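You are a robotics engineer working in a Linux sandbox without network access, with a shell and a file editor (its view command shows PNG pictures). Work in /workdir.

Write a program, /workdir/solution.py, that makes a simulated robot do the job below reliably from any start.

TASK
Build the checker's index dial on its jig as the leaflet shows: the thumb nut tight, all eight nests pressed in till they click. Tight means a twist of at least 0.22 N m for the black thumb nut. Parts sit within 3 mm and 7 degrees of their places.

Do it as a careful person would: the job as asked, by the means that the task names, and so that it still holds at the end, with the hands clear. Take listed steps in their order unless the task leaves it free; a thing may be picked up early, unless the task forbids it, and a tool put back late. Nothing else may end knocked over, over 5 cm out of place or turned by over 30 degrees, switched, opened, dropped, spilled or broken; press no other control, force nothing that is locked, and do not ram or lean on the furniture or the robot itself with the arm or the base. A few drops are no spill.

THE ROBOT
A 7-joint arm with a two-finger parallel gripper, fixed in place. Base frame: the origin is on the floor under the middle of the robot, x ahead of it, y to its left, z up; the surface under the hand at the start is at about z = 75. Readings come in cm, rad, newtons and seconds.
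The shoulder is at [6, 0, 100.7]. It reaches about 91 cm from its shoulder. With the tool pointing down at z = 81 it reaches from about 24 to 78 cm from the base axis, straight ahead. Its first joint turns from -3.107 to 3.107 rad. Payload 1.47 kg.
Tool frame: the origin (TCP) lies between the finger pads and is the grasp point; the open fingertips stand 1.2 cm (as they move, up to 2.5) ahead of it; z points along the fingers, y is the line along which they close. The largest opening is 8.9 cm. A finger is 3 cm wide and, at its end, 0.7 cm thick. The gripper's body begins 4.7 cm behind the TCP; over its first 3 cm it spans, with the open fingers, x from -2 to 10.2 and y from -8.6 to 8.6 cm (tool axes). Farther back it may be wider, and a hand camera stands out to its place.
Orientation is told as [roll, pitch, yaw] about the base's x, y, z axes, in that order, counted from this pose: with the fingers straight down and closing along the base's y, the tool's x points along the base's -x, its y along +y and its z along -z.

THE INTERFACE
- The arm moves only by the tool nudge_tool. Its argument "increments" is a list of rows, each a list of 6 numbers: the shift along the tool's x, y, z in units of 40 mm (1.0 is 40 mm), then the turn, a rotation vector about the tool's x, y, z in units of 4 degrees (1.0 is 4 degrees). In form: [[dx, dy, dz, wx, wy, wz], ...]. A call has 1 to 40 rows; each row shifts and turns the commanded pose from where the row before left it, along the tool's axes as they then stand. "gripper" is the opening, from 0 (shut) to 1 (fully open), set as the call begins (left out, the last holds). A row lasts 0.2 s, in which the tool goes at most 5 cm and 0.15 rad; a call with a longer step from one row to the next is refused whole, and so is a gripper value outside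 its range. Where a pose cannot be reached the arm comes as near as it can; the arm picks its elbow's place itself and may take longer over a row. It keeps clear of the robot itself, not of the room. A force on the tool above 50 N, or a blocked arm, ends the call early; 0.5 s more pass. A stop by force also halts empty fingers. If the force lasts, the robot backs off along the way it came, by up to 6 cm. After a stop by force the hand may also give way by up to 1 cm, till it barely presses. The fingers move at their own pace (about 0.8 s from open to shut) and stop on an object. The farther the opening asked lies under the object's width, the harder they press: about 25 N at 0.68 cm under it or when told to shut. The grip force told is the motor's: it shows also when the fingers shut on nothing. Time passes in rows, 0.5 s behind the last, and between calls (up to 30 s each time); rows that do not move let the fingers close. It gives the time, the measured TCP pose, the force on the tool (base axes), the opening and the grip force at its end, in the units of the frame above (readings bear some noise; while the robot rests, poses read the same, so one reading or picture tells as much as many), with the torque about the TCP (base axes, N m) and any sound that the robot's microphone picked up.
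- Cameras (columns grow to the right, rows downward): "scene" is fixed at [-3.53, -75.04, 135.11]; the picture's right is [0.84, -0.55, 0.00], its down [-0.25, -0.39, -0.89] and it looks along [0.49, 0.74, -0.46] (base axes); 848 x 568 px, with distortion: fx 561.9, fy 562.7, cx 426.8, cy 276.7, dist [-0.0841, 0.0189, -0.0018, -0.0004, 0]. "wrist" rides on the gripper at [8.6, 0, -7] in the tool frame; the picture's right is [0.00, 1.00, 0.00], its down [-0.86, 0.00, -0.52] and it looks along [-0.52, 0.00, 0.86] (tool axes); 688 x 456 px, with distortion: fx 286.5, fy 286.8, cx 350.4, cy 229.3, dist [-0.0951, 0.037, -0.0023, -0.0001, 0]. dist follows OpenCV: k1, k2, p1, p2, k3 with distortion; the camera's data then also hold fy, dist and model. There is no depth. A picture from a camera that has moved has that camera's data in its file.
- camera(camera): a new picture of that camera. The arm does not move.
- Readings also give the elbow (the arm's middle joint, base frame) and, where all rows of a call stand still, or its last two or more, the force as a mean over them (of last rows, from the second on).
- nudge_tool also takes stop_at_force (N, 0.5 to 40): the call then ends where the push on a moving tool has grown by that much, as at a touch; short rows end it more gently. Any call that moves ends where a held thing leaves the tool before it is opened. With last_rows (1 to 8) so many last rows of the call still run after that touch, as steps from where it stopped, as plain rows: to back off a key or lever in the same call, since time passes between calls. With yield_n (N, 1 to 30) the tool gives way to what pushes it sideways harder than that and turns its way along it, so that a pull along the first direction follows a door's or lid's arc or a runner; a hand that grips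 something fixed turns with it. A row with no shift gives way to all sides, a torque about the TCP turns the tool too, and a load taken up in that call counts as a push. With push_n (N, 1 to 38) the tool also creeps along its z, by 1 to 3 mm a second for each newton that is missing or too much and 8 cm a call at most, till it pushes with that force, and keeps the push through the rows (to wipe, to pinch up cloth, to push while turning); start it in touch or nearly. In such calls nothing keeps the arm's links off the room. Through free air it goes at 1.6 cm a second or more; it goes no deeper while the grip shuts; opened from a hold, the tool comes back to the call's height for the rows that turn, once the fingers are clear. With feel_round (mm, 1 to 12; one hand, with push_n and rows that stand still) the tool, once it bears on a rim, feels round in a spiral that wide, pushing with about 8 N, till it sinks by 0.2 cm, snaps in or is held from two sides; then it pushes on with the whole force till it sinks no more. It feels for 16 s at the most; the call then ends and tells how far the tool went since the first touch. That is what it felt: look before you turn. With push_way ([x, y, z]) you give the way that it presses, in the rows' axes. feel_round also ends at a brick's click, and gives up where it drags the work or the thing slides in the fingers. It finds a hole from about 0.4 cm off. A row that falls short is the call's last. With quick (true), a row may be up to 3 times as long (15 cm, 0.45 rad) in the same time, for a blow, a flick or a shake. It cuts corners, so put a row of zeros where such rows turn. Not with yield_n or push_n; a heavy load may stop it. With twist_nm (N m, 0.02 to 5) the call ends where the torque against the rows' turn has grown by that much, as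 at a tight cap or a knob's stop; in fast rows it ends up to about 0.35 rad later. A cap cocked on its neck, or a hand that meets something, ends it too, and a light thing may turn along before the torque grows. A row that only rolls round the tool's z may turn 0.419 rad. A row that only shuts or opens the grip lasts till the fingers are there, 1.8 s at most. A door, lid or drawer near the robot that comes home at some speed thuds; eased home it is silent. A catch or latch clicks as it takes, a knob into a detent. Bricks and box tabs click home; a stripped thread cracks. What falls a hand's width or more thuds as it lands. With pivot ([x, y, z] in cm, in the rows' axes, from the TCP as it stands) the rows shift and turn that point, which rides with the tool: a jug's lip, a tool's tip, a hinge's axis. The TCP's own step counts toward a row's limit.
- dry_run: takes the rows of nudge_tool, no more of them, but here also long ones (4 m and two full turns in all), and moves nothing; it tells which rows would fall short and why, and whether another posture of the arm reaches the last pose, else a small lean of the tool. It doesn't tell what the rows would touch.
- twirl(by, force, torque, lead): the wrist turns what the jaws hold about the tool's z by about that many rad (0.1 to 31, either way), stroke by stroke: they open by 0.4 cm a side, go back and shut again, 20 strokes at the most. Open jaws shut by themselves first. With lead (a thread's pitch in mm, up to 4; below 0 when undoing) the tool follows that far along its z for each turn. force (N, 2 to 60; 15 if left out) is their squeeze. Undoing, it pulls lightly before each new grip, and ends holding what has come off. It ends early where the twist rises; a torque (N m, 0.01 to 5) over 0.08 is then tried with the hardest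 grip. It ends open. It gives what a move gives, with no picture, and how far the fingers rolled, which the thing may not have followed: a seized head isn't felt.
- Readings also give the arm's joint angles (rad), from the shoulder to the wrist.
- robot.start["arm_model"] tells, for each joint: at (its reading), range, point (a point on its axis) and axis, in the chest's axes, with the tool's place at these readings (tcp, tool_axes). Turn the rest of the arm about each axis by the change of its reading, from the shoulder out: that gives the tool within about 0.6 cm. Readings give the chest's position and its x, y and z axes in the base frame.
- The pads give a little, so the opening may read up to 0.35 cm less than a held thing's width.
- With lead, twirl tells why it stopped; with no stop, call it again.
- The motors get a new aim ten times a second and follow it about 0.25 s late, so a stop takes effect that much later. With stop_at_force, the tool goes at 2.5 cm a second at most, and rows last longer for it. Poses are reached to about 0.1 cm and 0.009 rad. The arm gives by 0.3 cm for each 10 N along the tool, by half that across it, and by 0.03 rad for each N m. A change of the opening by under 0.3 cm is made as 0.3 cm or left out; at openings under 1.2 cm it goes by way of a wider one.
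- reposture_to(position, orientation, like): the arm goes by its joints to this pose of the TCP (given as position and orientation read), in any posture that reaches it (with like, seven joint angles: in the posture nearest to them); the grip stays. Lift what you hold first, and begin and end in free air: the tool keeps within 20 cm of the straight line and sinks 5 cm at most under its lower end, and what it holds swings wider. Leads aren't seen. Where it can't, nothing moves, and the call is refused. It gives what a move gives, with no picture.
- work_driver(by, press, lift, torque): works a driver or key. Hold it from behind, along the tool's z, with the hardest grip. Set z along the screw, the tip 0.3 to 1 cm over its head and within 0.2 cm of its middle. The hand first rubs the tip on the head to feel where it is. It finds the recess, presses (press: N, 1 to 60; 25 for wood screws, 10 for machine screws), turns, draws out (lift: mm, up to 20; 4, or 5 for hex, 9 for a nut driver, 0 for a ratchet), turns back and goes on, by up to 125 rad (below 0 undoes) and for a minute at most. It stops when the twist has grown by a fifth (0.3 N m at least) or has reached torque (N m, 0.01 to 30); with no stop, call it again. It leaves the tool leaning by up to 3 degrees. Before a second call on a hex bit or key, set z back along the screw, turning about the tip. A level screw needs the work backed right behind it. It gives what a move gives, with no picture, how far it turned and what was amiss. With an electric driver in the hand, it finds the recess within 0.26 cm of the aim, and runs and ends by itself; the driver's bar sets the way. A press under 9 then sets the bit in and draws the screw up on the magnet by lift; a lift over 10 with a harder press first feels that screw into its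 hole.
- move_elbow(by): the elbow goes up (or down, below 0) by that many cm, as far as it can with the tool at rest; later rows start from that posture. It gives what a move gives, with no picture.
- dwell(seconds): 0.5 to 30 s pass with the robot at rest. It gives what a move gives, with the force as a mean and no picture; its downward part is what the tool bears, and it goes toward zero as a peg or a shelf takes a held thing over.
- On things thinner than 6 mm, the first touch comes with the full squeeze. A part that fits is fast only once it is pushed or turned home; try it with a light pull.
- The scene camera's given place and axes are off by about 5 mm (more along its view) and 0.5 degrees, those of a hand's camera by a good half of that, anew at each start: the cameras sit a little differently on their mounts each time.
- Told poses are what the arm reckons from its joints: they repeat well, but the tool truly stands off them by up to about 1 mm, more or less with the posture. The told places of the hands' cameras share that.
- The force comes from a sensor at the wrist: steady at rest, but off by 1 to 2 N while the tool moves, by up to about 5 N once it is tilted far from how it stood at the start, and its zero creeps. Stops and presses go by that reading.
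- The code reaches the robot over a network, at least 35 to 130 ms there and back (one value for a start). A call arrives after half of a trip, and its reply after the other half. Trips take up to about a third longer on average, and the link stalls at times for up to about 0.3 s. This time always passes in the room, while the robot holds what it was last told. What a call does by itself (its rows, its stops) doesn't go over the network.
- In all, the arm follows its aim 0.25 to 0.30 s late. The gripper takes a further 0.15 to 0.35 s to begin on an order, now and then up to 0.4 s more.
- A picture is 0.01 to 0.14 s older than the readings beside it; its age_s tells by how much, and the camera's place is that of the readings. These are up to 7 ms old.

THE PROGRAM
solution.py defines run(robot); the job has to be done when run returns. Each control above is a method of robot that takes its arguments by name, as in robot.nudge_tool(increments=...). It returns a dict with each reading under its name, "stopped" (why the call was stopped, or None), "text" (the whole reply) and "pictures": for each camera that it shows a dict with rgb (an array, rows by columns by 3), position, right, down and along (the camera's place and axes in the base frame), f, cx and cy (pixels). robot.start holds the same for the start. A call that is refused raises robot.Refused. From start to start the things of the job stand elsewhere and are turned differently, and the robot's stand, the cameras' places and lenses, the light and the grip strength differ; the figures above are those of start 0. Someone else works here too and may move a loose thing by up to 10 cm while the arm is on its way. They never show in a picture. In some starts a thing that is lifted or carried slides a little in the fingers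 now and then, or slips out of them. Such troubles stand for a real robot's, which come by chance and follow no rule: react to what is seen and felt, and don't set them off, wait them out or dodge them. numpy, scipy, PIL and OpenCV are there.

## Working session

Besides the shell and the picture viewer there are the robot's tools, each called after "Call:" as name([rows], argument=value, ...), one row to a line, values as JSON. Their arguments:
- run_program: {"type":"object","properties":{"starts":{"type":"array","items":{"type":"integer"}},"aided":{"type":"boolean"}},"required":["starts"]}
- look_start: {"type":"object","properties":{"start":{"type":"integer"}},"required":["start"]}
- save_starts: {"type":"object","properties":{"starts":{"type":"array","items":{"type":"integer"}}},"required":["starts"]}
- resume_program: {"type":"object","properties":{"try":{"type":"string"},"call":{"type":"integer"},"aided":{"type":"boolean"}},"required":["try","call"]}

Start 0 reads:
t: 0.0
position: [33.47, -28.19, 111.77]
orientation: [0.002, -0.002, 0.002]
ft_force: [0.0, 0.0, 0.0]
wrist_torque: [0.0, 0.0, 0.0]
finger_gap: 8.87
gripper_force: 0.1
joint angles: [-0.576, -0.278, -0.185, 1.888, -0.049, 1.525, 2.388]
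elbow: [2.9, 0.8, 130.3]
chest position: [0.01, 0.01, 100.69]
chest axes: [[1.0, 0.0004, 0.0], [-0.0004, 1.0, 0.0], [0.0, 0.0, 1.0]]
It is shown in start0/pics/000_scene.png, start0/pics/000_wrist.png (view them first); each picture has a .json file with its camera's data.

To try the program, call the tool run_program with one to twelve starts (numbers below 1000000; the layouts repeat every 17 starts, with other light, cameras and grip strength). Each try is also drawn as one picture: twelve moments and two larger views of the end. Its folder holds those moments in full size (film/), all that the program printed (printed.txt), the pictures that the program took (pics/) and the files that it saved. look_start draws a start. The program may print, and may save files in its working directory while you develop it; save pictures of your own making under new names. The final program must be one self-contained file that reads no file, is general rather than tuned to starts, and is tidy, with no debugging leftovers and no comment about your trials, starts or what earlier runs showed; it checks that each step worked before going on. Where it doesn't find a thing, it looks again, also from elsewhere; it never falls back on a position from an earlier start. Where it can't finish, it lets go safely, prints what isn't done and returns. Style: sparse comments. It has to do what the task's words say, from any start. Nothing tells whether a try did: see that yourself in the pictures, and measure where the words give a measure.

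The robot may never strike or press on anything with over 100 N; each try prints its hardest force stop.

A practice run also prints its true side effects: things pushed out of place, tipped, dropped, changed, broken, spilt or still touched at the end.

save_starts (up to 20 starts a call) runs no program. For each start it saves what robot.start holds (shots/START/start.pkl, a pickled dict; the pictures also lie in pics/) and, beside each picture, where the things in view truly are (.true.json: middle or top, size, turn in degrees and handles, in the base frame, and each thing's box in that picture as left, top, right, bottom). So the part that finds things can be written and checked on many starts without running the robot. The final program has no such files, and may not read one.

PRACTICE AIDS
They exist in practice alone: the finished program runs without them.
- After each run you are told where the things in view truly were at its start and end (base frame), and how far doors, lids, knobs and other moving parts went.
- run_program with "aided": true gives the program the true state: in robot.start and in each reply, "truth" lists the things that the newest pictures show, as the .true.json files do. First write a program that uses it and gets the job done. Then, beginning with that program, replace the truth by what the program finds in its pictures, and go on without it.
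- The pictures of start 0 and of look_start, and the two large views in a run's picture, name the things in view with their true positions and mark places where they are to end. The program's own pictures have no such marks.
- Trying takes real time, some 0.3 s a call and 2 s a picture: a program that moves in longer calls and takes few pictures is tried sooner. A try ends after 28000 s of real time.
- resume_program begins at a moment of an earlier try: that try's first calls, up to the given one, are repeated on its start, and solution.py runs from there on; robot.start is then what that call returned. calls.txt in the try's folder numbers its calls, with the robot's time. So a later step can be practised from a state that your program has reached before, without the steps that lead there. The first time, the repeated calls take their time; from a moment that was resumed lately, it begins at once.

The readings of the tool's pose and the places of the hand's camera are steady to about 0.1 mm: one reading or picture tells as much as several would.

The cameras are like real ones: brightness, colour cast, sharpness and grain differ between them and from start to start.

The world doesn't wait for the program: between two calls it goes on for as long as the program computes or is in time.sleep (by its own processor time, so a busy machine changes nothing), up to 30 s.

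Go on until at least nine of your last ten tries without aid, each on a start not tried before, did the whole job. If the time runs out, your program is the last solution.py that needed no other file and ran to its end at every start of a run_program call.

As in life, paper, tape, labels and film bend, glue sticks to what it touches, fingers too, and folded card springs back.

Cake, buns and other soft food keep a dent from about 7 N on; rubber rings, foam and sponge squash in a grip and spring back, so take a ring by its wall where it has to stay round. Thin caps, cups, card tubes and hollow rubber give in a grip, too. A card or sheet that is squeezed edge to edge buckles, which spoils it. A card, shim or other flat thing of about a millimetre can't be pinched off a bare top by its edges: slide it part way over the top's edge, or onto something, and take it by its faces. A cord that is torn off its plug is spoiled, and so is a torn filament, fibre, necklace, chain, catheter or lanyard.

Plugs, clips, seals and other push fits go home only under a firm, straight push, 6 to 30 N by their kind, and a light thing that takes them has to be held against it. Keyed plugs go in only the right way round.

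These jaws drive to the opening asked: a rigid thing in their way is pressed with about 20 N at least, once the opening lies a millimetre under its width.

```bash
cd /workdir; ls -laR . | head -50; cat start0/pics/*.json; nproc; free -g; python -c "import cv2, scipy, numpy; print(cv2.__version__, scipy.__version__, numpy.__version__)"
```

```text
.:
total 16
drwxr-xr-x  4 agent agent 4096 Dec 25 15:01 .
drwxr-xr-x 22 root  root  4096 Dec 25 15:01 ..
drwxr-xr-x  2 agent agent 4096 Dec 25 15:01 pics
drwxr-xr-x  3 agent agent 4096 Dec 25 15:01 start0

./pics:
total 8
drwxr-xr-x 2 agent agent 4096 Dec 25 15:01 .
drwxr-xr-x 4 agent agent 4096 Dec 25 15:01 ..

./start0:
total 12
drwxr-xr-x 3 agent agent 4096 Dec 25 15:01 .
drwxr-xr-x 4 agent agent 4096 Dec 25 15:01 ..
drwxr-xr-x 2 agent agent 4096 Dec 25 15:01 pics

./start0/pics:
total 1052
drwxr-xr-x 2 agent agent   4096 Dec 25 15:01 .
drwxr-xr-x 3 agent agent   4096 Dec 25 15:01 ..
-rw-r--r-- 1 agent agent    277 Jan  1  1970 000_scene.json
-rw-r--r-- 1 agent agent 628388 Jan  1  1970 000_scene.png
-rw-r--r-- 1 agent agent    271 Jan  1  1970 000_wrist.json
-rw-r--r-- 1 agent agent 426460 Jan  1  1970 000_wrist.png
{"position": [-3.53, -75.04, 135.11], "right": [0.8362, -0.5484, 0.0], "down": [-0.2527, -0.3853, -0.8875], "along": [0.4867, 0.7422, -0.4608], "f": 561.9, "cx": 426.8, "cy": 276.7, "fy": 562.7, "dist": [-0.0841, 0.0189, -0.0018, -0.0004, 0], "model": "radial", "age_s": 0.116}{"position": [24.83, -28.2, 118.88], "right": [-0.0025, 1.0, 0.0032], "down": [0.8557, 0.0005, 0.5173], "along": [0.5173, 0.004, -0.8557], "f": 286.5, "cx": 350.4, "cy": 229.3, "fy": 286.8, "dist": [-0.0951, 0.037, -0.0023, -0.0001, 0], "model": "radial", "age_s": 0.118}2
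               total        used        free      shared  buff/cache   available
Mem:               3           0           3           0           0           3
Swap:              0           0           0
4.12.0 1.16.1 2.3.5
```

View /workdir/start0/pics/000_scene.png

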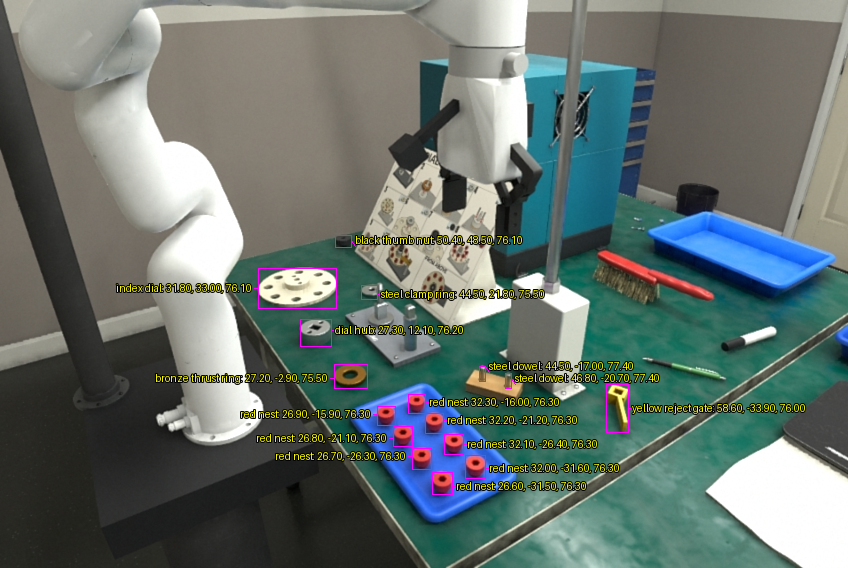

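View /workdir/start0/pics/000_wrist.png

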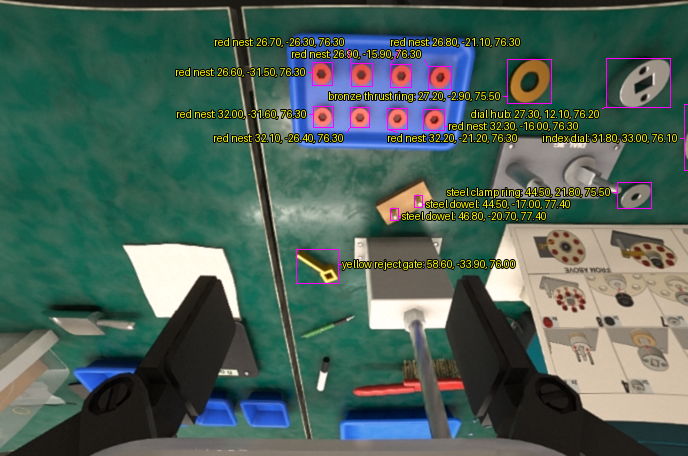

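Call:
save_starts(starts=[0,1,2,3,4,5,6,7,8,9,10,11,12,13,14,15,16])

```text
shots/0: start.pkl, pics/000_scene.true.json, pics/000_wrist.true.json
shots/1: start.pkl, pics/000_scene.true.json, pics/000_wrist.true.json
shots/2: start.pkl, pics/000_scene.true.json, pics/000_wrist.true.json
shots/3: start.pkl, pics/000_scene.true.json, pics/000_wrist.true.json
shots/4: start.pkl, pics/000_scene.true.json, pics/000_wrist.true.json
shots/5: start.pkl, pics/000_scene.true.json, pics/000_wrist.true.json
shots/6: start.pkl, pics/000_scene.true.json, pics/000_wrist.true.json
shots/7: start.pkl, pics/000_scene.true.json, pics/000_wrist.true.json
shots/8: start.pkl, pics/000_scene.true.json, pics/000_wrist.true.json
shots/9: start.pkl, pics/000_scene.true.json, pics/000_wrist.true.json
shots/10: start.pkl, pics/000_scene.true.json, pics/000_wrist.true.json
shots/11: start.pkl, pics/000_scene.true.json, pics/000_wrist.true.json
shots/12: start.pkl, pics/000_scene.true.json, pics/000_wrist.true.json
shots/13: start.pkl, pics/000_scene.true.json, pics/000_wrist.true.json
shots/14: start.pkl, pics/000_scene.true.json, pics/000_wrist.true.json
shots/15: start.pkl, pics/000_scene.true.json, pics/000_wrist.true.json
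shots/16: start.pkl, pics/000_scene.true.json, pics/000_wrist.true.json
```

Call:
look_start(start=1)

```text
t: 0.0
position: [44.8, 4.07, 106.61]
orientation: [0.0, 0.0, 0.0]
ft_force: [0.0, 0.0, 0.0]
wrist_torque: [0.0, 0.0, 0.0]
finger_gap: 8.89
gripper_force: 0.1
joint angles: [1.457, -0.703, -0.969, 2.026, -0.562, 1.564, -2.519]
elbow: [8.4, -17.1, 125.0]
chest position: [0.02, 0.01, 100.69]
chest axes: [[1.0, 0.0, 0.0], [0.0, 1.0, 0.0], [0.0, 0.0, 1.0]]
pictures: runs/002_start1/pics/000_scene.png, runs/002_start1/pics/000_wrist.png
```

```bash
cd /workdir; ls -R shots/0 runs; cat shots/0/pics/000_scene.true.json; echo; cat shots/0/pics/000_wrist.true.json; python -c "
import pickle
d=pickle.load(open('shots/0/start.pkl','rb'))
for k,v in d.items():
    if k!='pictures': print(k,v)
for k,v in d['pictures'].items(): print(k,{a:(b if a!='rgb' else b.shape) for a,b in v.items()})
"
```

```text
runs:
002_start1

runs/002_start1:
pics

runs/002_start1/pics:
000_scene.json
000_scene.png
000_wrist.json
000_wrist.png

shots/0:
pics
start.pkl

shots/0/pics:
000_scene.json
000_scene.png
000_scene.true.json
000_wrist.json
000_wrist.png
000_wrist.true.json
{"time_s": 0.0, "things": [{"name": "bronze thrust ring", "centre": [27.2, -2.9, 75.5], "size": [5.4, 5.4, 1.0], "yaw": -61.0, "tilt": 0, "foot_top_z": [75.0, 76.0], "box": [334, 364, 367, 388]}, {"name": "dial hub", "centre": [27.3, 12.1, 76.2], "size": [5.6, 5.6, 2.4], "yaw": 32.0, "tilt": 0, "foot_top_z": [75.0, 77.4], "box": [300, 319, 331, 346]}, {"name": "index dial", "centre": [31.8, 33.0, 76.1], "size": [17.0, 17.0, 2.2], "yaw": -91.0, "tilt": 0, "foot_top_z": [75.0, 77.2], "box": [258, 268, 336, 308]}, {"name": "steel clamp ring", "centre": [44.5, 21.8, 75.5], "size": [4.6, 4.6, 1.0], "yaw": 93.0, "tilt": 0, "foot_top_z":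 [75.0, 76.0], "box": [361, 285, 377, 299]}, {"name": "steel dowel", "centre": [44.5, -17.0, 77.4], "size": [0.8, 0.8, 3.8], "yaw": -58.0, "tilt": 0, "foot_top_z": [75.5, 79.3], "box": [479, 366, 485, 381]}, {"name": "steel dowel", "centre": [46.8, -20.7, 77.4], "size": [0.8, 0.8, 3.8], "yaw": -58.0, "tilt": 0, "foot_top_z": [75.5, 79.3], "box": [505, 373, 511, 388]}, {"name": "yellow reject gate", "centre": [58.6, -33.9, 76.0], "size": [8.1, 4.7, 2.0], "yaw": 24.0, "tilt": 0, "foot_top_z": [75.0, 77.0], "box": [606, 384, 628, 432]}, {"name": "red nest", "centre": [26.9, -15.9, 76.3], "size": [2.6, 2.6, 2.0], "yaw": -91.0, "tilt": 0, "foot_top_z": [75.3, 77.3], "box": [377, 406, 395, 425]}, {"name": "red nest", "centre": [26.8, -21.1, 76.3], "size": [2.6, 2.6, 2.0], "yaw": -91.0, "tilt": 0, "foot_top_z": [75.3, 77.3], "box": [393, 426, 412, 446]}, {"name": "red nest", "centre": [26.7, -26.3, 76.3], "size": [2.6, 2.6, 2.0], "yaw": -91.0, "tilt": 0, "foot_top_z": [75.3, 77.3], "box": [412, 448, 431, 469]}, {"name": "red nest", "centre": [26.6, -31.5, 76.3], "size": [2.6, 2.6, 2.0], "yaw": -91.0, "tilt": 0, "foot_top_z": [75.3, 77.3], "box": [432, 472, 452, 494]}, {"name": "red nest", "centre": [32.3, -16.0, 76.3], "size": [2.6, 2.6, 2.0], "yaw": -91.0, "tilt": 0, "foot_top_z": [75.3, 77.3], "box": [408, 394, 425, 413]}, {"name": "red nest", "centre": [32.2, -21.2, 76.3], "size": [2.6, 2.6, 2.0], "yaw": -91.0, "tilt": 0, "foot_top_z": [75.3, 77.3], "box": [425, 413, 443, 433]}, {"name": "red nest", "centre": [32.1, -26.4, 76.3], "size": [2.6, 2.6, 2.0], "yaw": -91.0, "tilt": 0, "foot_top_z": [75.3, 77.3], "box": [444, 434, 463, 454]}, {"name": "red nest", "centre": [32.0, -31.6, 76.3], "size": [2.6, 2.6, 2.0], "yaw": -91.0, "tilt": 0, "foot_top_z": [75.3, 77.3], "box": [465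, 455, 485, 478]}, {"name": "black thumb nut", "centre": [50.4, 48.5, 76.1], "size": [4.2, 4.2, 2.2], "yaw": 122.0, "tilt": 0, "foot_top_z": [75.0, 77.2], "box": [335, 235, 351, 247]}]}
{"time_s": 0.0, "things": [{"name": "bronze thrust ring", "centre": [27.2, -2.9, 75.5], "size": [5.4, 5.4, 1.0], "yaw": -61.0, "tilt": 0, "foot_top_z": [75.0, 76.0], "box": [507, 59, 551, 103]}, {"name": "dial hub", "centre": [27.3, 12.1, 76.2], "size": [5.6, 5.6, 2.4], "yaw": 32.0, "tilt": 0, "foot_top_z": [75.0, 77.4], "box": [606, 58, 670, 107]}, {"name": "index dial", "centre": [31.8, 33.0, 76.1], "size": [17.0, 17.0, 2.2], "yaw": -91.0, "tilt": 0, "foot_top_z": [75.0, 77.2], "box": [684, 104, 706, 170]}, {"name": "steel clamp ring", "centre": [44.5, 21.8, 75.5], "size": [4.6, 4.6, 1.0], "yaw": 93.0, "tilt": 0, "foot_top_z": [75.0, 76.0], "box": [617, 182, 651, 208]}, {"name": "steel dowel", "centre": [44.5, -17.0, 77.4], "size": [0.8, 0.8, 3.8], "yaw": -58.0, "tilt": 0, "foot_top_z": [75.5, 79.3], "box": [414, 195, 422, 207]}, {"name": "steel dowel", "centre": [46.8, -20.7, 77.4], "size": [0.8, 0.8, 3.8], "yaw": -58.0, "tilt": 0, "foot_top_z": [75.5, 79.3], "box": [390, 208, 398, 220]}, {"name": "yellow reject gate", "centre": [58.6, -33.9, 76.0], "size": [8.1, 4.7, 2.0], "yaw": 24.0, "tilt": 0, "foot_top_z": [75.0, 77.0], "box": [296, 249, 338, 283]}, {"name": "red nest", "centre": [26.9, -15.9, 76.3], "size": [2.6, 2.6, 2.0], "yaw": -91.0, "tilt": 0, "foot_top_z": [75.3, 77.3], "box": [428, 66, 451, 89]}, {"name": "red nest", "centre": [26.8, -21.1, 76.3], "size": [2.6, 2.6, 2.0], "yaw": -91.0, "tilt": 0, "foot_top_z": [75.3, 77.3], "box": [390, 64, 411, 87]}, {"name": "red nest", "centre": [26.7, -26.3, 76.3], "size": [2.6, 2.6, 2.0], "yaw": -91.0, "tilt": 0, "foot_top_z": [75.3,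 77.3], "box": [351, 63, 372, 86]}, {"name": "red nest", "centre": [26.6, -31.5, 76.3], "size": [2.6, 2.6, 2.0], "yaw": -91.0, "tilt": 0, "foot_top_z": [75.3, 77.3], "box": [312, 62, 332, 85]}, {"name": "red nest", "centre": [32.3, -16.0, 76.3], "size": [2.6, 2.6, 2.0], "yaw": -91.0, "tilt": 0, "foot_top_z": [75.3, 77.3], "box": [423, 109, 444, 130]}, {"name": "red nest", "centre": [32.2, -21.2, 76.3], "size": [2.6, 2.6, 2.0], "yaw": -91.0, "tilt": 0, "foot_top_z": [75.3, 77.3], "box": [387, 108, 407, 129]}, {"name": "red nest", "centre": [32.1, -26.4, 76.3], "size": [2.6, 2.6, 2.0], "yaw": -91.0, "tilt": 0, "foot_top_z": [75.3, 77.3], "box": [350, 107, 369, 127]}, {"name": "red nest", "centre": [32.0, -31.6, 76.3], "size": [2.6, 2.6, 2.0], "yaw": -91.0, "tilt": 0, "foot_top_z": [75.3, 77.3], "box": [313, 106, 333, 127]}, {"name": "black thumb nut", "centre": [50.4, 48.5, 76.1], "size": [4.2, 4.2, 2.2], "yaw": 122.0, "tilt": 0, "foot_top_z": [75.0, 77.2]}]}stopped None
text t: 0.0
position: [33.47, -28.19, 111.77]
orientation: [0.002, -0.002, 0.002]
ft_force: [0.0, 0.0, 0.0]
wrist_torque: [0.0, 0.0, 0.0]
finger_gap: 8.87
gripper_force: 0.1
joint angles: [-0.576, -0.278, -0.185, 1.888, -0.049, 1.525, 2.388]
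elbow: [2.9, 0.8, 130.3]
chest position: [0.01, 0.01, 100.69]
chest axes: [[1.0, 0.0004, 0.0], [-0.0004, 1.0, 0.0], [0.0, 0.0, 1.0]]
t 0.0
position [33.47, -28.19, 111.77]
orientation [0.002, -0.002, 0.002]
ft_force [0.0, 0.0, 0.0]
wrist_torque [0.0, 0.0, 0.0]
finger_gap 8.87
gripper_force 0.1
joint angles [-0.576, -0.278, -0.185, 1.888, -0.049, 1.525, 2.388]
elbow [2.9, 0.8, 130.3]
chest position [0.01, 0.01, 100.69]
chest axes [[1.0, 0.0004, 0.0], [-0.0004, 1.0, 0.0], [0.0, 0.0, 1.0]]
arm_model {'at': [-0.57613, -0.27663, -0.18553, 1.88897, -0.04869, 1.52507, 2.38691], 'range': [[-3.05433, 3.05433], [-2.02458, 2.05949], [-3.05433, 3.05433], [-0.05236, 3.15905], [-3.05433, 3.05433], [-1.65806, 3.10669], [-3.05433, 3.05433]], 'point': [[6.0, 0.0, 0.0], [6.0, 0.0, 0.0], [-0.71, 4.36, 28.19], [2.92, 0.84, 29.6], [27.89, -23.07, 35.75], [27.89, -23.07, 35.75], [33.45, -28.25, 26.05]], 'axis': [[0.0, 0.0, 1.0], [0.5448, 0.8386, 0.0], [-0.229, 0.1488, 0.962], [0.6843, 0.7275, 0.0504], [0.7292, -0.6827, -0.046], [0.6835, 0.7299, 0.0018], [0.0009, 0.0016, -1.0]], 'slides': [False, False, False, False, False, False, False], 'tcp': [33.46, -28.23, 11.07], 'tool_axes': [[-1.0, -0.0021, -0.0009], [-0.0021, 1.0, 0.0016], [0.0009, 0.0016, -1.0]]}
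scene {'position': array([ -3.53, -75.04, 135.11]), 'right': array([ 0.8362, -0.5484,  0.    ]), 'down': array([-0.2527, -0.3853, -0.8875]), 'along': array([ 0.4867,  0.7422, -0.4608]), 'f': 561.9, 'cx': 426.8, 'cy': 276.7, 'fy': 562.7, 'dist': array([-0.0841,  0.0189, -0.0018, -0.0004,  0.    ]), 'model': 'radial', 'age_s': 0.116, 'rgb': (568, 848, 3)}
wrist {'position': array([ 24.83, -28.2 , 118.88]), 'right': array([-0.0025,  1.    ,  0.0032]), 'down': array([8.557e-01, 5.000e-04, 5.173e-01]), 'along': array([ 0.5173,  0.004 , -0.8557]), 'f': 286.5, 'cx': 350.4, 'cy': 229.3, 'fy': 286.8, 'dist': array([-0.0951,  0.037 , -0.0023, -0.0001,  0.    ]), 'model': 'radial', 'age_s': 0.118, 'rgb': (456, 688, 3)}
```

View /workdir/runs/002_start1/pics/000_scene.png

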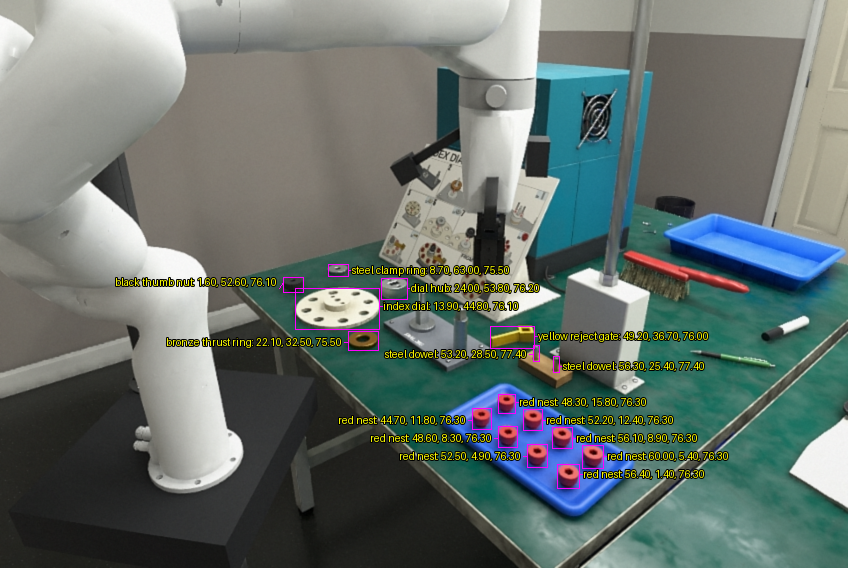

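View /workdir/runs/002_start1/pics/000_wrist.png

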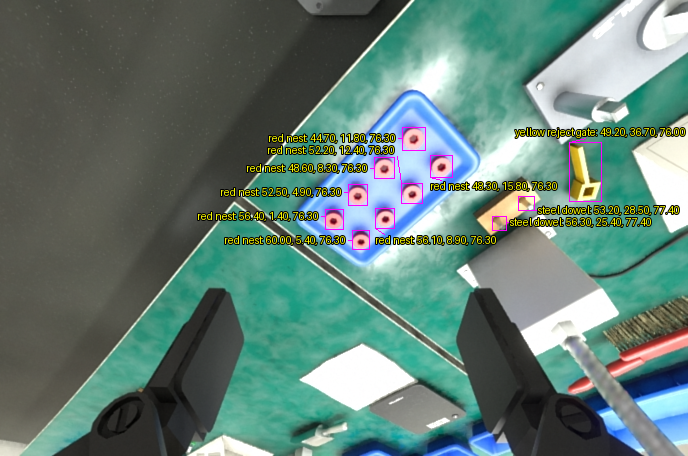

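```bash
cd /workdir; mkdir -p dev; cat > dev/mont.py <<'E'
import cv2, numpy as np, sys
def mont(files,out,cols,scale=1.0,labels=None):
    ims=[cv2.imread(f) if isinstance(f,str) else f for f in files]
    ims=[cv2.resize(i,None,fx=scale,fy=scale,interpolation=cv2.INTER_AREA if scale<1 else cv2.INTER_CUBIC) for i in ims]
    h=max(i.shape[0] for i in ims); w=max(i.shape[1] for i in ims)
    rows=(len(ims)+cols-1)//cols
    M=np.zeros((rows*h,cols*w,3),np.uint8)
    for k,i in enumerate(ims):
        if i.ndim==2: i=cv2.cvtColor(i,cv2.COLOR_GRAY2BGR)
        r,c=divmod(k,cols); M[r*h:r*h+i.shape[0],c*w:c*w+i.shape[1]]=i
        if labels: cv2.putText(M,str(labels[k]),(c*w+4,r*h+18),0,0.6,(0,255,255),2)
    cv2.imwrite(out,M)
E
python -c "
import sys; sys.path.insert(0,'dev')
from mont import *
mont([f'shots/{i}/pics/000_scene.png' for i in range(9)],'dev/m1.png',3,0.75,list(range(9)))
mont([f'shots/{i}/pics/000_scene.png' for i in range(9,17)],'dev/m2.png',3,0.75,list(range(9,17)))
import json,pickle
for i in range(17):
    d=pickle.load(open(f'shots/{i}/start.pkl','rb'))
    print(i,d['position'],d['orientation'],d['joint angles'],d['chest position'],d['pictures']['scene']['position'],d['pictures']['wrist']['f'], d['pictures']['wrist']['rgb'].shape)
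    T={}
    for c in ('scene','wrist'):
        for t in json.load(open(f'shots/{i}/pics/000_{c}.true.json'))['things']:
            T[(t['name'],tuple(t['centre']))]=t
    print('   ',[(k[0].split()[-1][:5],k[1][:2],t['yaw']) for k,t in T.items() if 'nest' not in k[0]], sum('nest' in k[0] for k in T), set((k[0],tuple(t['size'])) for k,t in T.items()) if i<3 else '')
"
```

```text
0 [33.47, -28.19, 111.77] [0.002, -0.002, 0.002] [-0.576, -0.278, -0.185, 1.888, -0.049, 1.525, 2.388] [0.01, 0.01, 100.69] [ -3.53 -75.04 135.11] 286.5 (456, 688, 3)
    [('ring', (27.2, -2.9), -61.0), ('hub', (27.3, 12.1), 32.0), ('dial', (31.8, 33.0), -91.0), ('ring', (44.5, 21.8), 93.0), ('dowel', (44.5, -17.0), -58.0), ('dowel', (46.8, -20.7), -58.0), ('gate', (58.6, -33.9), 24.0), ('nut', (50.4, 48.5), 122.0)] 8 {('steel clamp ring', (4.6, 4.6, 1.0)), ('red nest', (2.6, 2.6, 2.0)), ('bronze thrust ring', (5.4, 5.4, 1.0)), ('dial hub', (5.6, 5.6, 2.4)), ('black thumb nut', (4.2, 4.2, 2.2)), ('index dial', (17.0, 17.0, 2.2)), ('steel dowel', (0.8, 0.8, 3.8)), ('yellow reject gate', (8.1, 4.7, 2.0))}
1 [44.8, 4.07, 106.61] [0.0, 0.0, 0.0] [1.457, -0.703, -0.969, 2.026, -0.562, 1.564, -2.519] [0.02, 0.01, 100.69] [ 45.92 -53.65 129.34] 286.5 (456, 688, 3)
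    [('ring', (22.1, 32.5), 95.0), ('hub', (24.0, 53.8), -48.0), ('dial', (13.9, 44.8), -43.0), ('ring', (8.7, 63.0), -149.0), ('dowel', (53.2, 28.5), -44.0), ('dowel', (56.3, 25.4), -44.0), ('gate', (49.2, 36.7), 7.0), ('nut', (1.6, 52.6), -157.0)] 8 {('steel clamp ring', (4.6, 4.6, 1.0)), ('red nest', (2.6, 2.6, 2.0)), ('bronze thrust ring', (5.4, 5.4, 1.0)), ('dial hub', (5.6, 5.6, 2.4)), ('black thumb nut', (4.2, 4.2, 2.2)), ('index dial', (17.0, 17.0, 2.2)), ('steel dowel', (0.8, 0.8, 3.8)), ('yellow reject gate', (8.1, 4.7, 2.0))}
2 [23.32, -27.71, 106.7] [0.0, 0.0, 0.0] [-0.974, -0.518, -0.03, 2.236, -0.014, 1.424, 2.145] [0.02, -0.0, 100.7] [-36.72 -98.51 149.49] 286.5 (456, 688, 3)
    [('ring', (46.3, 5.7), -21.0), ('hub', (29.2, -0.1), 29.0), ('dial', (31.7, 14.7), -96.0), ('ring', (39.8, 31.2), -161.0), ('dowel', (48.7, -29.9), -90.0), ('dowel', (48.7, -34.3), -90.0), ('gate', (45.9, -42.1), -173.0), ('nut', (46.0, 20.0), -143.0)] 8 {('steel clamp ring', (4.6, 4.6, 1.0)), ('red nest', (2.6, 2.6, 2.0)), ('bronze thrust ring', (5.4, 5.4, 1.0)), ('dial hub', (5.6, 5.6, 2.4)), ('black thumb nut', (4.2, 4.2, 2.2)), ('index dial', (17.0, 17.0, 2.2)), ('steel dowel', (0.8, 0.8, 3.8)), ('yellow reject gate', (8.1, 4.7, 2.0))}
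3 [47.48, 24.46, 108.13] [0.0, 0.0, 0.002] [0.496, 0.01, 0.038, 1.702, -0.002, 1.431, -2.609] [0.01, 0.01, 100.69] [-13.66  87.85 119.4 ] 286.5 (456, 688, 3)
    [('ring', (31.9, 17.1), -40.0), ('hub', (49.8, 25.1), 153.0), ('dial', (34.7, 35.5), -7.0), ('ring', (50.6, 50.4), -71.0), ('dowel', (54.6, -1.9), -118.0), ('dowel', (52.5, -5.8), -118.0), ('nut', (32.4, 51.8), 151.0), ('leafl', (66.1, 27.2), -89.0)] 8 
4 [16.69, 33.39, 112.85] [0.0, 0.0, 0.0] [1.257, -0.407, 0.003, 1.976, 0.002, 1.573, -1.881] [0.01, 0.0, 100.69] [  94.07 -116.84  151.01] 286.5 (456, 688, 3)
    [('ring', (52.7, 39.0), 31.0), ('hub', (27.2, 56.4), -108.0), ('dial', (12.4, 51.6), -45.0), ('ring', (22.3, 39.7), -158.0), ('dowel', (54.2, 30.3), -38.0), ('dowel', (57.6, 27.6), -38.0), ('gate', (72.2, 16.4), -172.0), ('nut', (20.2, 66.6), -169.0)] 8 
5 [34.06, -31.36, 112.43] [0.0, 0.0, 0.002] [-0.403, -0.194, -0.382, 1.78, -0.072, 1.541, 2.363] [-0.01, 0.01, 100.72] [ 14.64  95.23 121.28] 286.5 (456, 688, 3)
    [('ring', (53.2, 2.9), -17.0), ('hub', (51.8, 30.5), 172.0), ('dial', (36.1, 20.9), -169.0), ('ring', (48.0, 39.0), -19.0), ('dowel', (55.6, -15.8), -100.0), ('dowel', (54.8, -20.1), -100.0), ('gate', (53.3, -34.3), -94.0), ('nut', (39.6, 40.2), 43.0)] 8 
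6 [36.4, 14.48, 111.92] [0.002, 0.0, 0.002] [1.215, -0.567, -0.534, 2.033, -0.276, 1.607, -2.4] [0.02, -0.0, 100.69] [-13.83  97.14 169.52] 286.5 (456, 688, 3)
    [('ring', (51.8, 14.0), 165.0), ('hub', (52.3, 25.9), -165.0), ('dial', (35.5, 26.4), -89.0), ('ring', (54.9, 44.4), 152.0), ('dowel', (53.6, -6.1), -88.0), ('dowel', (53.8, -10.5), -88.0), ('gate', (61.1, -39.8), 113.0), ('nut', (39.7, 43.7), -18.0)] 8 
7 [35.47, 39.89, 109.35] [0.0, 0.002, 0.0] [0.923, 0.066, 0.012, 1.6, 0.0, 1.477, -2.208] [-0.01, 0.0, 100.71] [  4.97 -49.43 164.48] 286.5 (456, 688, 3)
    [('ring', (56.7, 21.7), 81.0), ('hub', (56.0, 40.3), -12.0), ('dial', (41.5, 28.6), -96.0), ('ring', (42.8, 47.8), 148.0), ('dowel', (56.5, -16.6), -86.0), ('dowel', (56.9, -21.0), -86.0), ('gate', (55.8, -30.2), 169.0), ('nut', (58.2, 51.5), 12.0)] 8 
8 [37.83, 9.74, 112.92] [0.0, 0.0, 0.0] [1.138, -0.592, -0.562, 2.004, -0.304, 1.651, -2.51] [-0.0, 0.01, 100.7] [ 48.61 -47.92 135.15] 286.5 (456, 688, 3)
    [('ring', (23.5, 57.3), -9.0), ('hub', (-4.6, 56.6), 98.0), ('dial', (9.4, 48.4), 122.0), ('ring', (11.6, 68.2), 17.0), ('dowel', (52.1, 26.9), -68.0), ('dowel', (53.7, 22.9), -68.0), ('gate', (50.1, 44.3), -90.0), ('nut', (3.5, 65.2), 41.0)] 8 
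9 [38.8, -25.22, 106.08] [-0.002, 0.0, 0.0] [-0.675, -0.222, 0.017, 2.007, 0.003, 1.358, 2.482] [0.01, 0.03, 100.7] [ -26.41 -134.61  186.3 ] 286.5 (456, 688, 3)
    [('ring', (52.9, -3.5), -93.0), ('hub', (29.3, 34.9), -23.0), ('dial', (37.8, 17.0), -79.0), ('ring', (45.2, 33.5), 3.0), ('dowel', (52.4, -21.0), -85.0), ('dowel', (52.7, -25.4), -85.0), ('gate', (51.7, -40.3), 29.0), ('nut', (52.8, 15.0), 75.0)] 8 
10 [47.27, -9.58, 112.3] [0.0, 0.0, 0.0] [-0.963, -0.216, 0.637, 1.773, 0.127, 1.543, 2.8] [-0.0, 0.0, 100.71] [ -22.15 -135.24  197.96] 286.5 (456, 688, 3)
    [('ring', (35.8, -18.8), -144.0), ('hub', (52.6, 17.5), -90.0), ('dial', (35.4, 8.9), 31.0), ('ring', (47.9, 28.2), -11.0), ('dowel', (52.9, -32.5), -84.0), ('dowel', (53.4, -36.9), -84.0), ('gate', (57.3, -24.1), 26.0), ('nut', (32.6, 27.2), 160.0)] 8 
11 [34.24, 10.69, 110.58] [-0.002, 0.0, 0.0] [1.131, -0.702, -0.492, 2.155, -0.311, 1.625, -2.416] [0.01, 0.02, 100.71] [ 59.34 -62.86 180.71] 286.5 (456, 688, 3)
    [('ring', (43.2, 47.6), -147.0), ('hub', (38.2, 56.1), 145.0), ('dial', (23.3, 48.3), 55.0), ('ring', (23.2, 69.4), -62.0), ('dowel', (68.6, 26.0), -34.0), ('dowel', (72.3, 23.6), -34.0), ('gate', (70.1, 41.0), -172.0), ('nut', (8.8, 57.7), -82.0)] 8 
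12 [39.05, 24.86, 108.76] [0.0, 0.0, 0.0] [0.761, -0.22, -0.101, 1.927, -0.023, 1.435, -2.477] [0.0, 0.0, 100.69] [ 67.75 -54.59 128.05] 286.5 (456, 688, 3)
    [('ring', (20.9, 37.0), -31.0), ('hub', (27.3, 57.3), -75.0), ('dial', (11.7, 51.9), -41.0), ('ring', (-1.2, 60.3), 100.0), ('dowel', (55.3, 33.3), -43.0), ('dowel', (58.5, 30.3), -43.0), ('gate', (75.7, 23.0), -63.0), ('nut', (8.8, 67.4), 45.0)] 8 
13 [41.99, 22.52, 103.97] [0.0, 0.0, 0.001] [0.834, -0.19, -0.251, 2.03, -0.049, 1.299, -2.543] [0.0, 0.01, 100.69] [ 57.3  -50.08 136.18] 286.5 (456, 688, 3)
    [('ring', (28.7, 58.7), 146.0), ('hub', (19.2, 67.4), -39.0), ('dial', (14.6, 50.9), -32.0), ('ring', (13.1, 71.6), -38.0), ('dowel', (52.6, 32.1), -75.0), ('dowel', (53.8, 27.9), -75.0), ('gate', (73.6, 19.5), -124.0), ('nut', (4.9, 65.1), 20.0)] 8 
14 [35.79, -13.33, 111.77] [0.0, 0.0, 0.0] [-1.642, -0.812, 0.724, 2.033, 0.511, 1.751, 2.147] [0.01, -0.01, 100.71] [-13.82 117.63 140.89] 286.5 (456, 688, 3)
    [('ring', (50.8, 34.2), 17.0), ('hub', (32.5, 9.5), 10.0), ('dial', (34.0, 31.7), -89.0), ('ring', (48.1, 43.5), 20.0), ('dowel', (52.2, -20.9), -74.0), ('dowel', (53.4, -25.1), -74.0), ('gate', (51.3, -36.2), 13.0), ('nut', (31.0, 45.2), -49.0)] 8 
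15 [45.14, 25.85, 103.83] [0.0, 0.0, 0.0] [0.579, -0.033, 0.005, 1.874, 0.0, 1.302, -2.557] [-0.02, 0.0, 100.7] [-63.98  88.19 175.75] 286.5 (456, 688, 3)
    [('ring', (33.9, 52.7), -25.0), ('hub', (32.3, 63.8), -133.0), ('dial', (17.4, 56.8), -49.0), ('ring', (19.4, 81.2), 84.0), ('dowel', (59.9, 29.8), -45.0), ('dowel', (63.0, 26.7), -45.0), ('gate', (76.9, 25.2), -157.0), ('nut', (10.2, 71.8), -111.0)] 8 
16 [41.57, -28.74, 113.04] [0.0, -0.002, 0.0] [-0.363, -0.052, -0.305, 1.628, -0.016, 1.56, 2.475] [-0.02, 0.0, 100.69] [ -28.23 -132.48  196.06] 286.5 (456, 688, 3)
    [('ring', (32.7, -6.9), -46.0), ('hub', (43.4, -1.6), -156.0), ('dial', (37.3, 12.0), -90.0), ('ring', (50.7, 8.8), -26.0), ('dowel', (59.6, -22.7), -88.0), ('dowel', (59.8, -27.1), -88.0), ('gate', (52.7, -51.5), -11.0), ('nut', (31.9, 29.1), -84.0)] 8 
```

View /workdir/dev/m1.png

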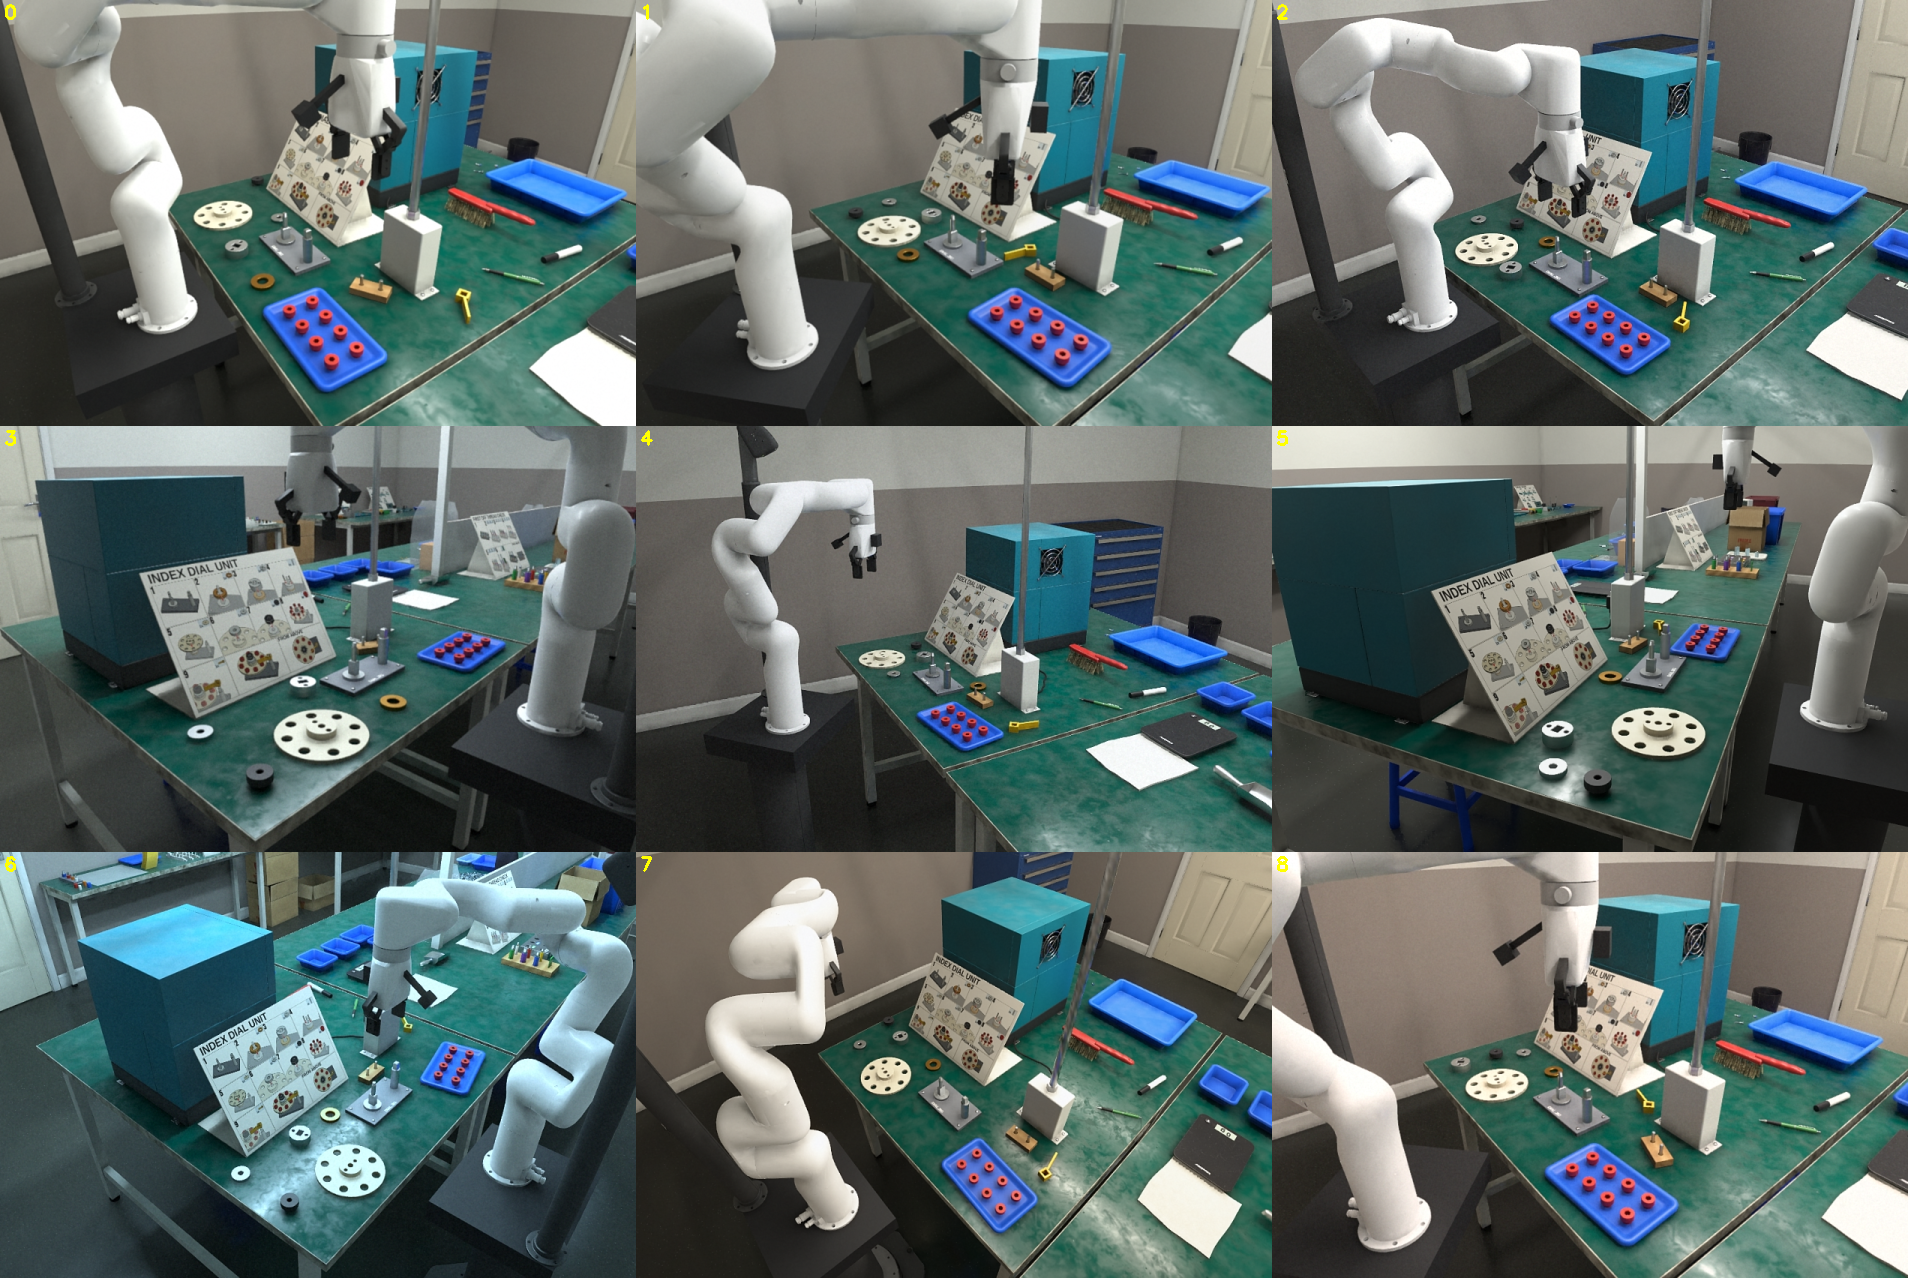

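View /workdir/dev/m2.png

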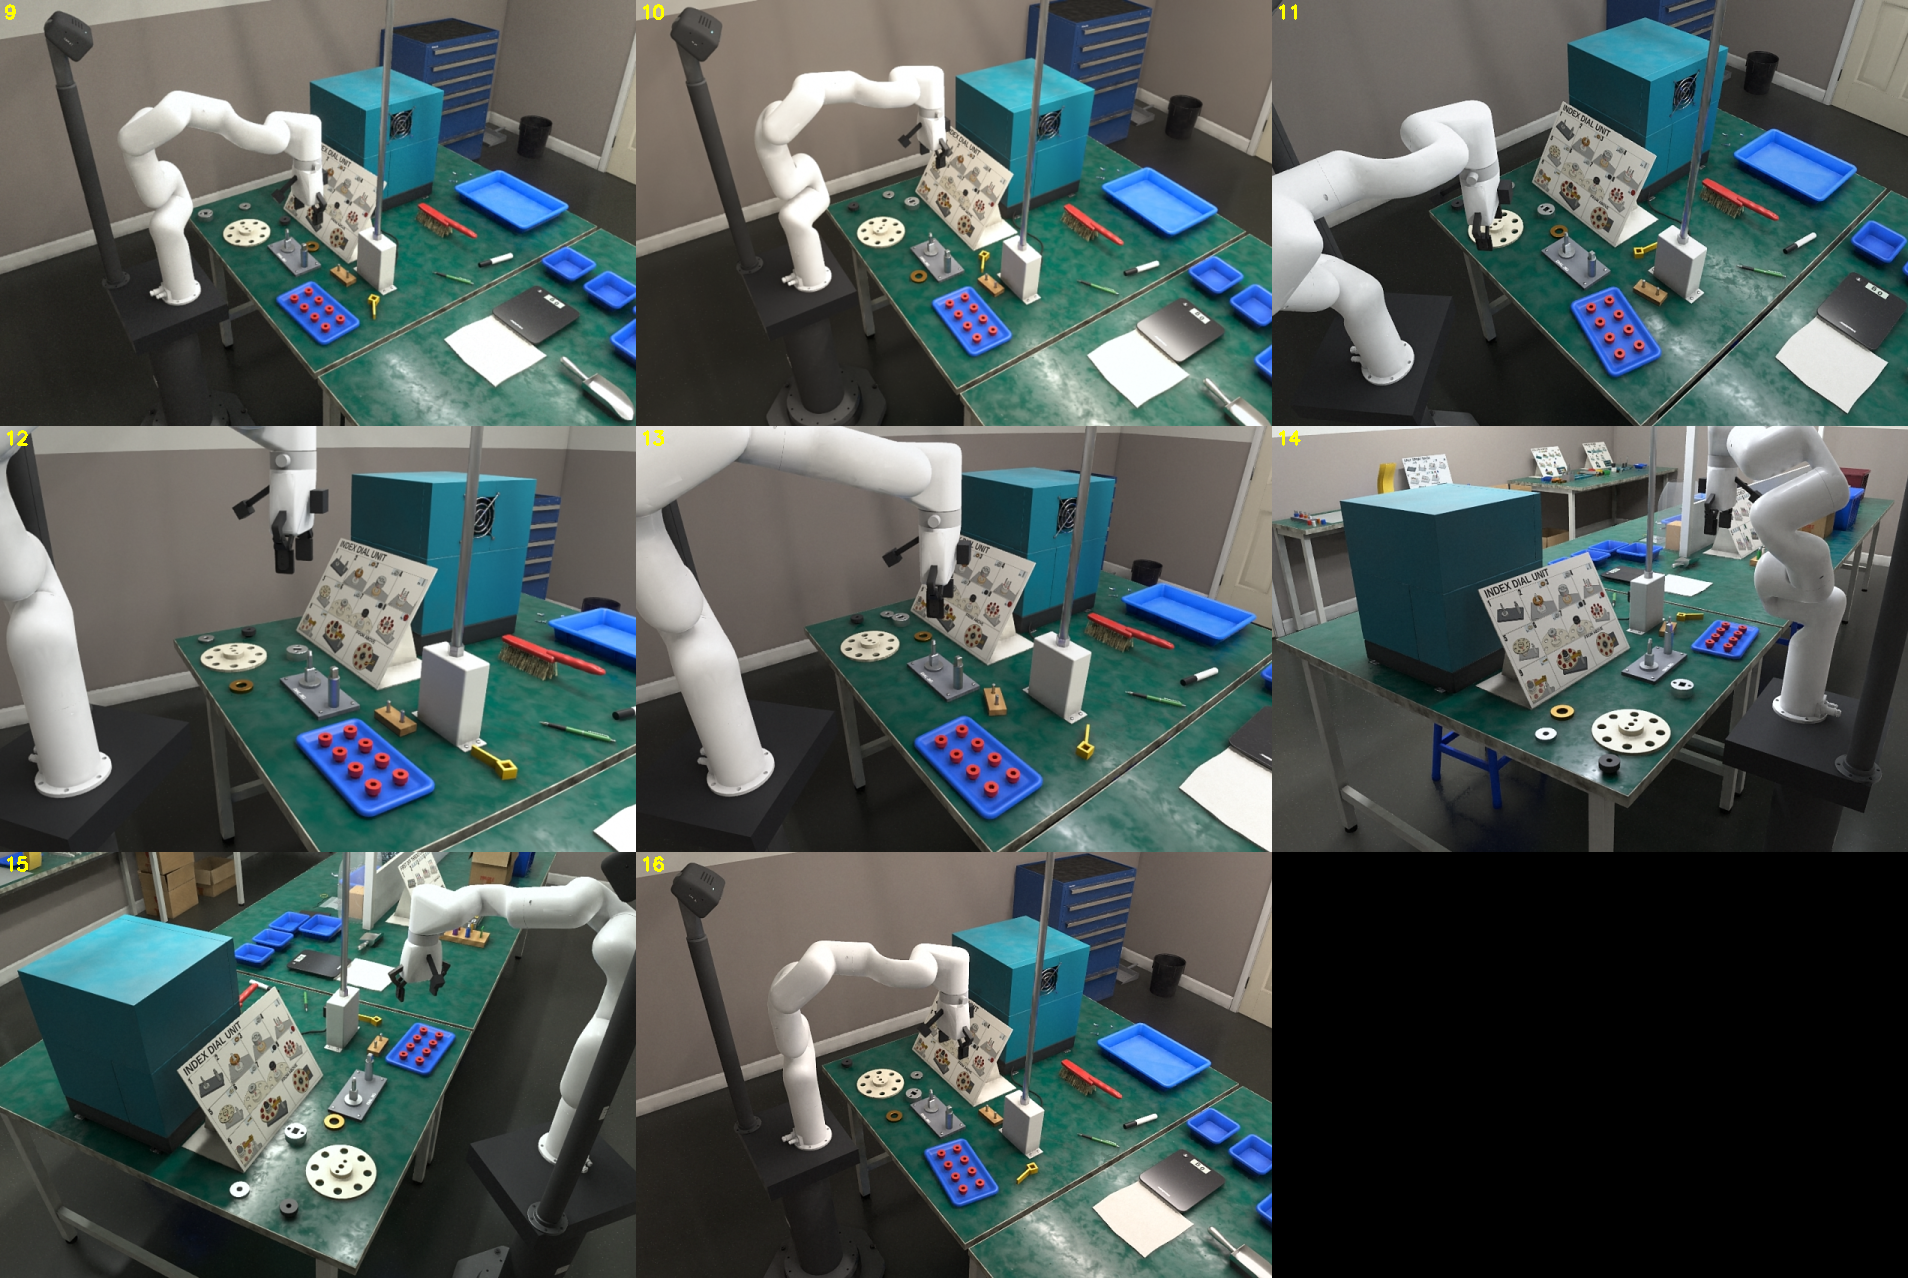

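```bash
cd /workdir; python - <<'E'
import json
for i in range(17):
    for c in ('scene','wrist'):
        for t in json.load(open(f'shots/{i}/pics/000_{c}.true.json'))['things']:
            if not any(k in t['name'] for k in ['ring','hub','dial','dowel','gate','nut','nest']) or len(t)>7: print(i,c,t)
E
cat > dev/base.py <<'E'
import numpy as np, cv2, pickle
from scipy.spatial.transform import Rotation as Rot
R0=np.diag([-1.,1.,-1.])
def rot_of(o): return Rot.from_euler('xyz',o).as_matrix()@R0
def down(yaw,pitch=0.,roll=0.): return rot_of([roll,pitch,yaw])
class Arm:
    def __init__(s,robot):
        s.r=robot; s.take(robot.start); s.n=0; s.log=[]
    def take(s,d):
        s.d=d
        if 'position' in d:
            s.p=np.array(d['position'],float); s.R=rot_of(d['orientation'])
        return d
    def rows(s,p,R,step=4.0,turn=0.13,n=None):
        p=np.array(p,float)
        rv=Rot.from_matrix(s.R.T@R).as_rotvec()
        n=n or max(1,int(np.ceil(max(np.linalg.norm(p-s.p)/step,np.linalg.norm(rv)/turn))))
        out=[];Rc=s.R.copy();dR=Rot.from_rotvec(rv/n).as_matrix()
        for i in range(n):
            out.append(list(Rc.T@(p-s.p)/n/4)+list(np.degrees(rv/n)/4)); Rc=Rc@dR
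        return [[float(v) for v in r] for r in out]
    def go(s,p,R=None,step=4.0,turn=0.13,**kw):
        R=s.R if R is None else R
        rows=s.rows(p,R,step,turn)
        for i in range(0,len(rows),40):
            d=s.take(s.r.nudge_tool(increments=rows[i:i+40],**kw))
        return d
    def pic(s,name='wrist',tag=None):
        d=s.r.camera(camera=name); c=d['pictures'][name]
        c=dict(c); c['tcp']=s.p.copy(); c['R']=s.R.copy(); c['truth']=d.get('truth'); c['tag']=tag
        s.log.append(c)
        return c
    def save(s): pickle.dump(s.log,open('log.pkl','wb'))
E
cat dev/base.py > solution.py; cat >> solution.py <<'E'
def run(robot):
    a=Arm(robot)
    d=a.go([35,27,108],down(0)); print(d['text'],d.keys(),d['pictures'].keys())
    d=robot.camera(camera='wrist'); print(d['text'],d.keys())
    d=a.go([50,27,108],down(0,-0.25)); print(d['text']); a.pic()
    d=a.go([52,27,103],down(0,-0.25)); print(d['text']); a.pic()
    for y in (37,27,17):
        d=a.go([57,y,103],down(0,-0.1)); print(d['text']); a.pic()
    for y in (17,27,37):
        d=a.go([54,y,94],down(0,-0.1)); print(d['text']); a.pic()
    for y in (37,27,17):
        d=a.go([51,y,88],down(0,-0.1)); print(d['text']); a.pic()
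    a.save()
E
```

```text
3 scene {'name': 'leaflet', 'centre': [66.1, 27.2, 88.3], 'size': [42.0, 19.3, 26.5], 'yaw': -89.0, 'tilt': 0, 'foot_top_z': [75.0, 101.5], 'box': [186, 161, 449, 393]}
3 wrist {'name': 'leaflet', 'centre': [66.1, 27.2, 88.3], 'size': [42.0, 19.3, 26.5], 'yaw': -89.0, 'tilt': 0, 'foot_top_z': [75.0, 101.5], 'box': [195, 190, 563, 426]}
```

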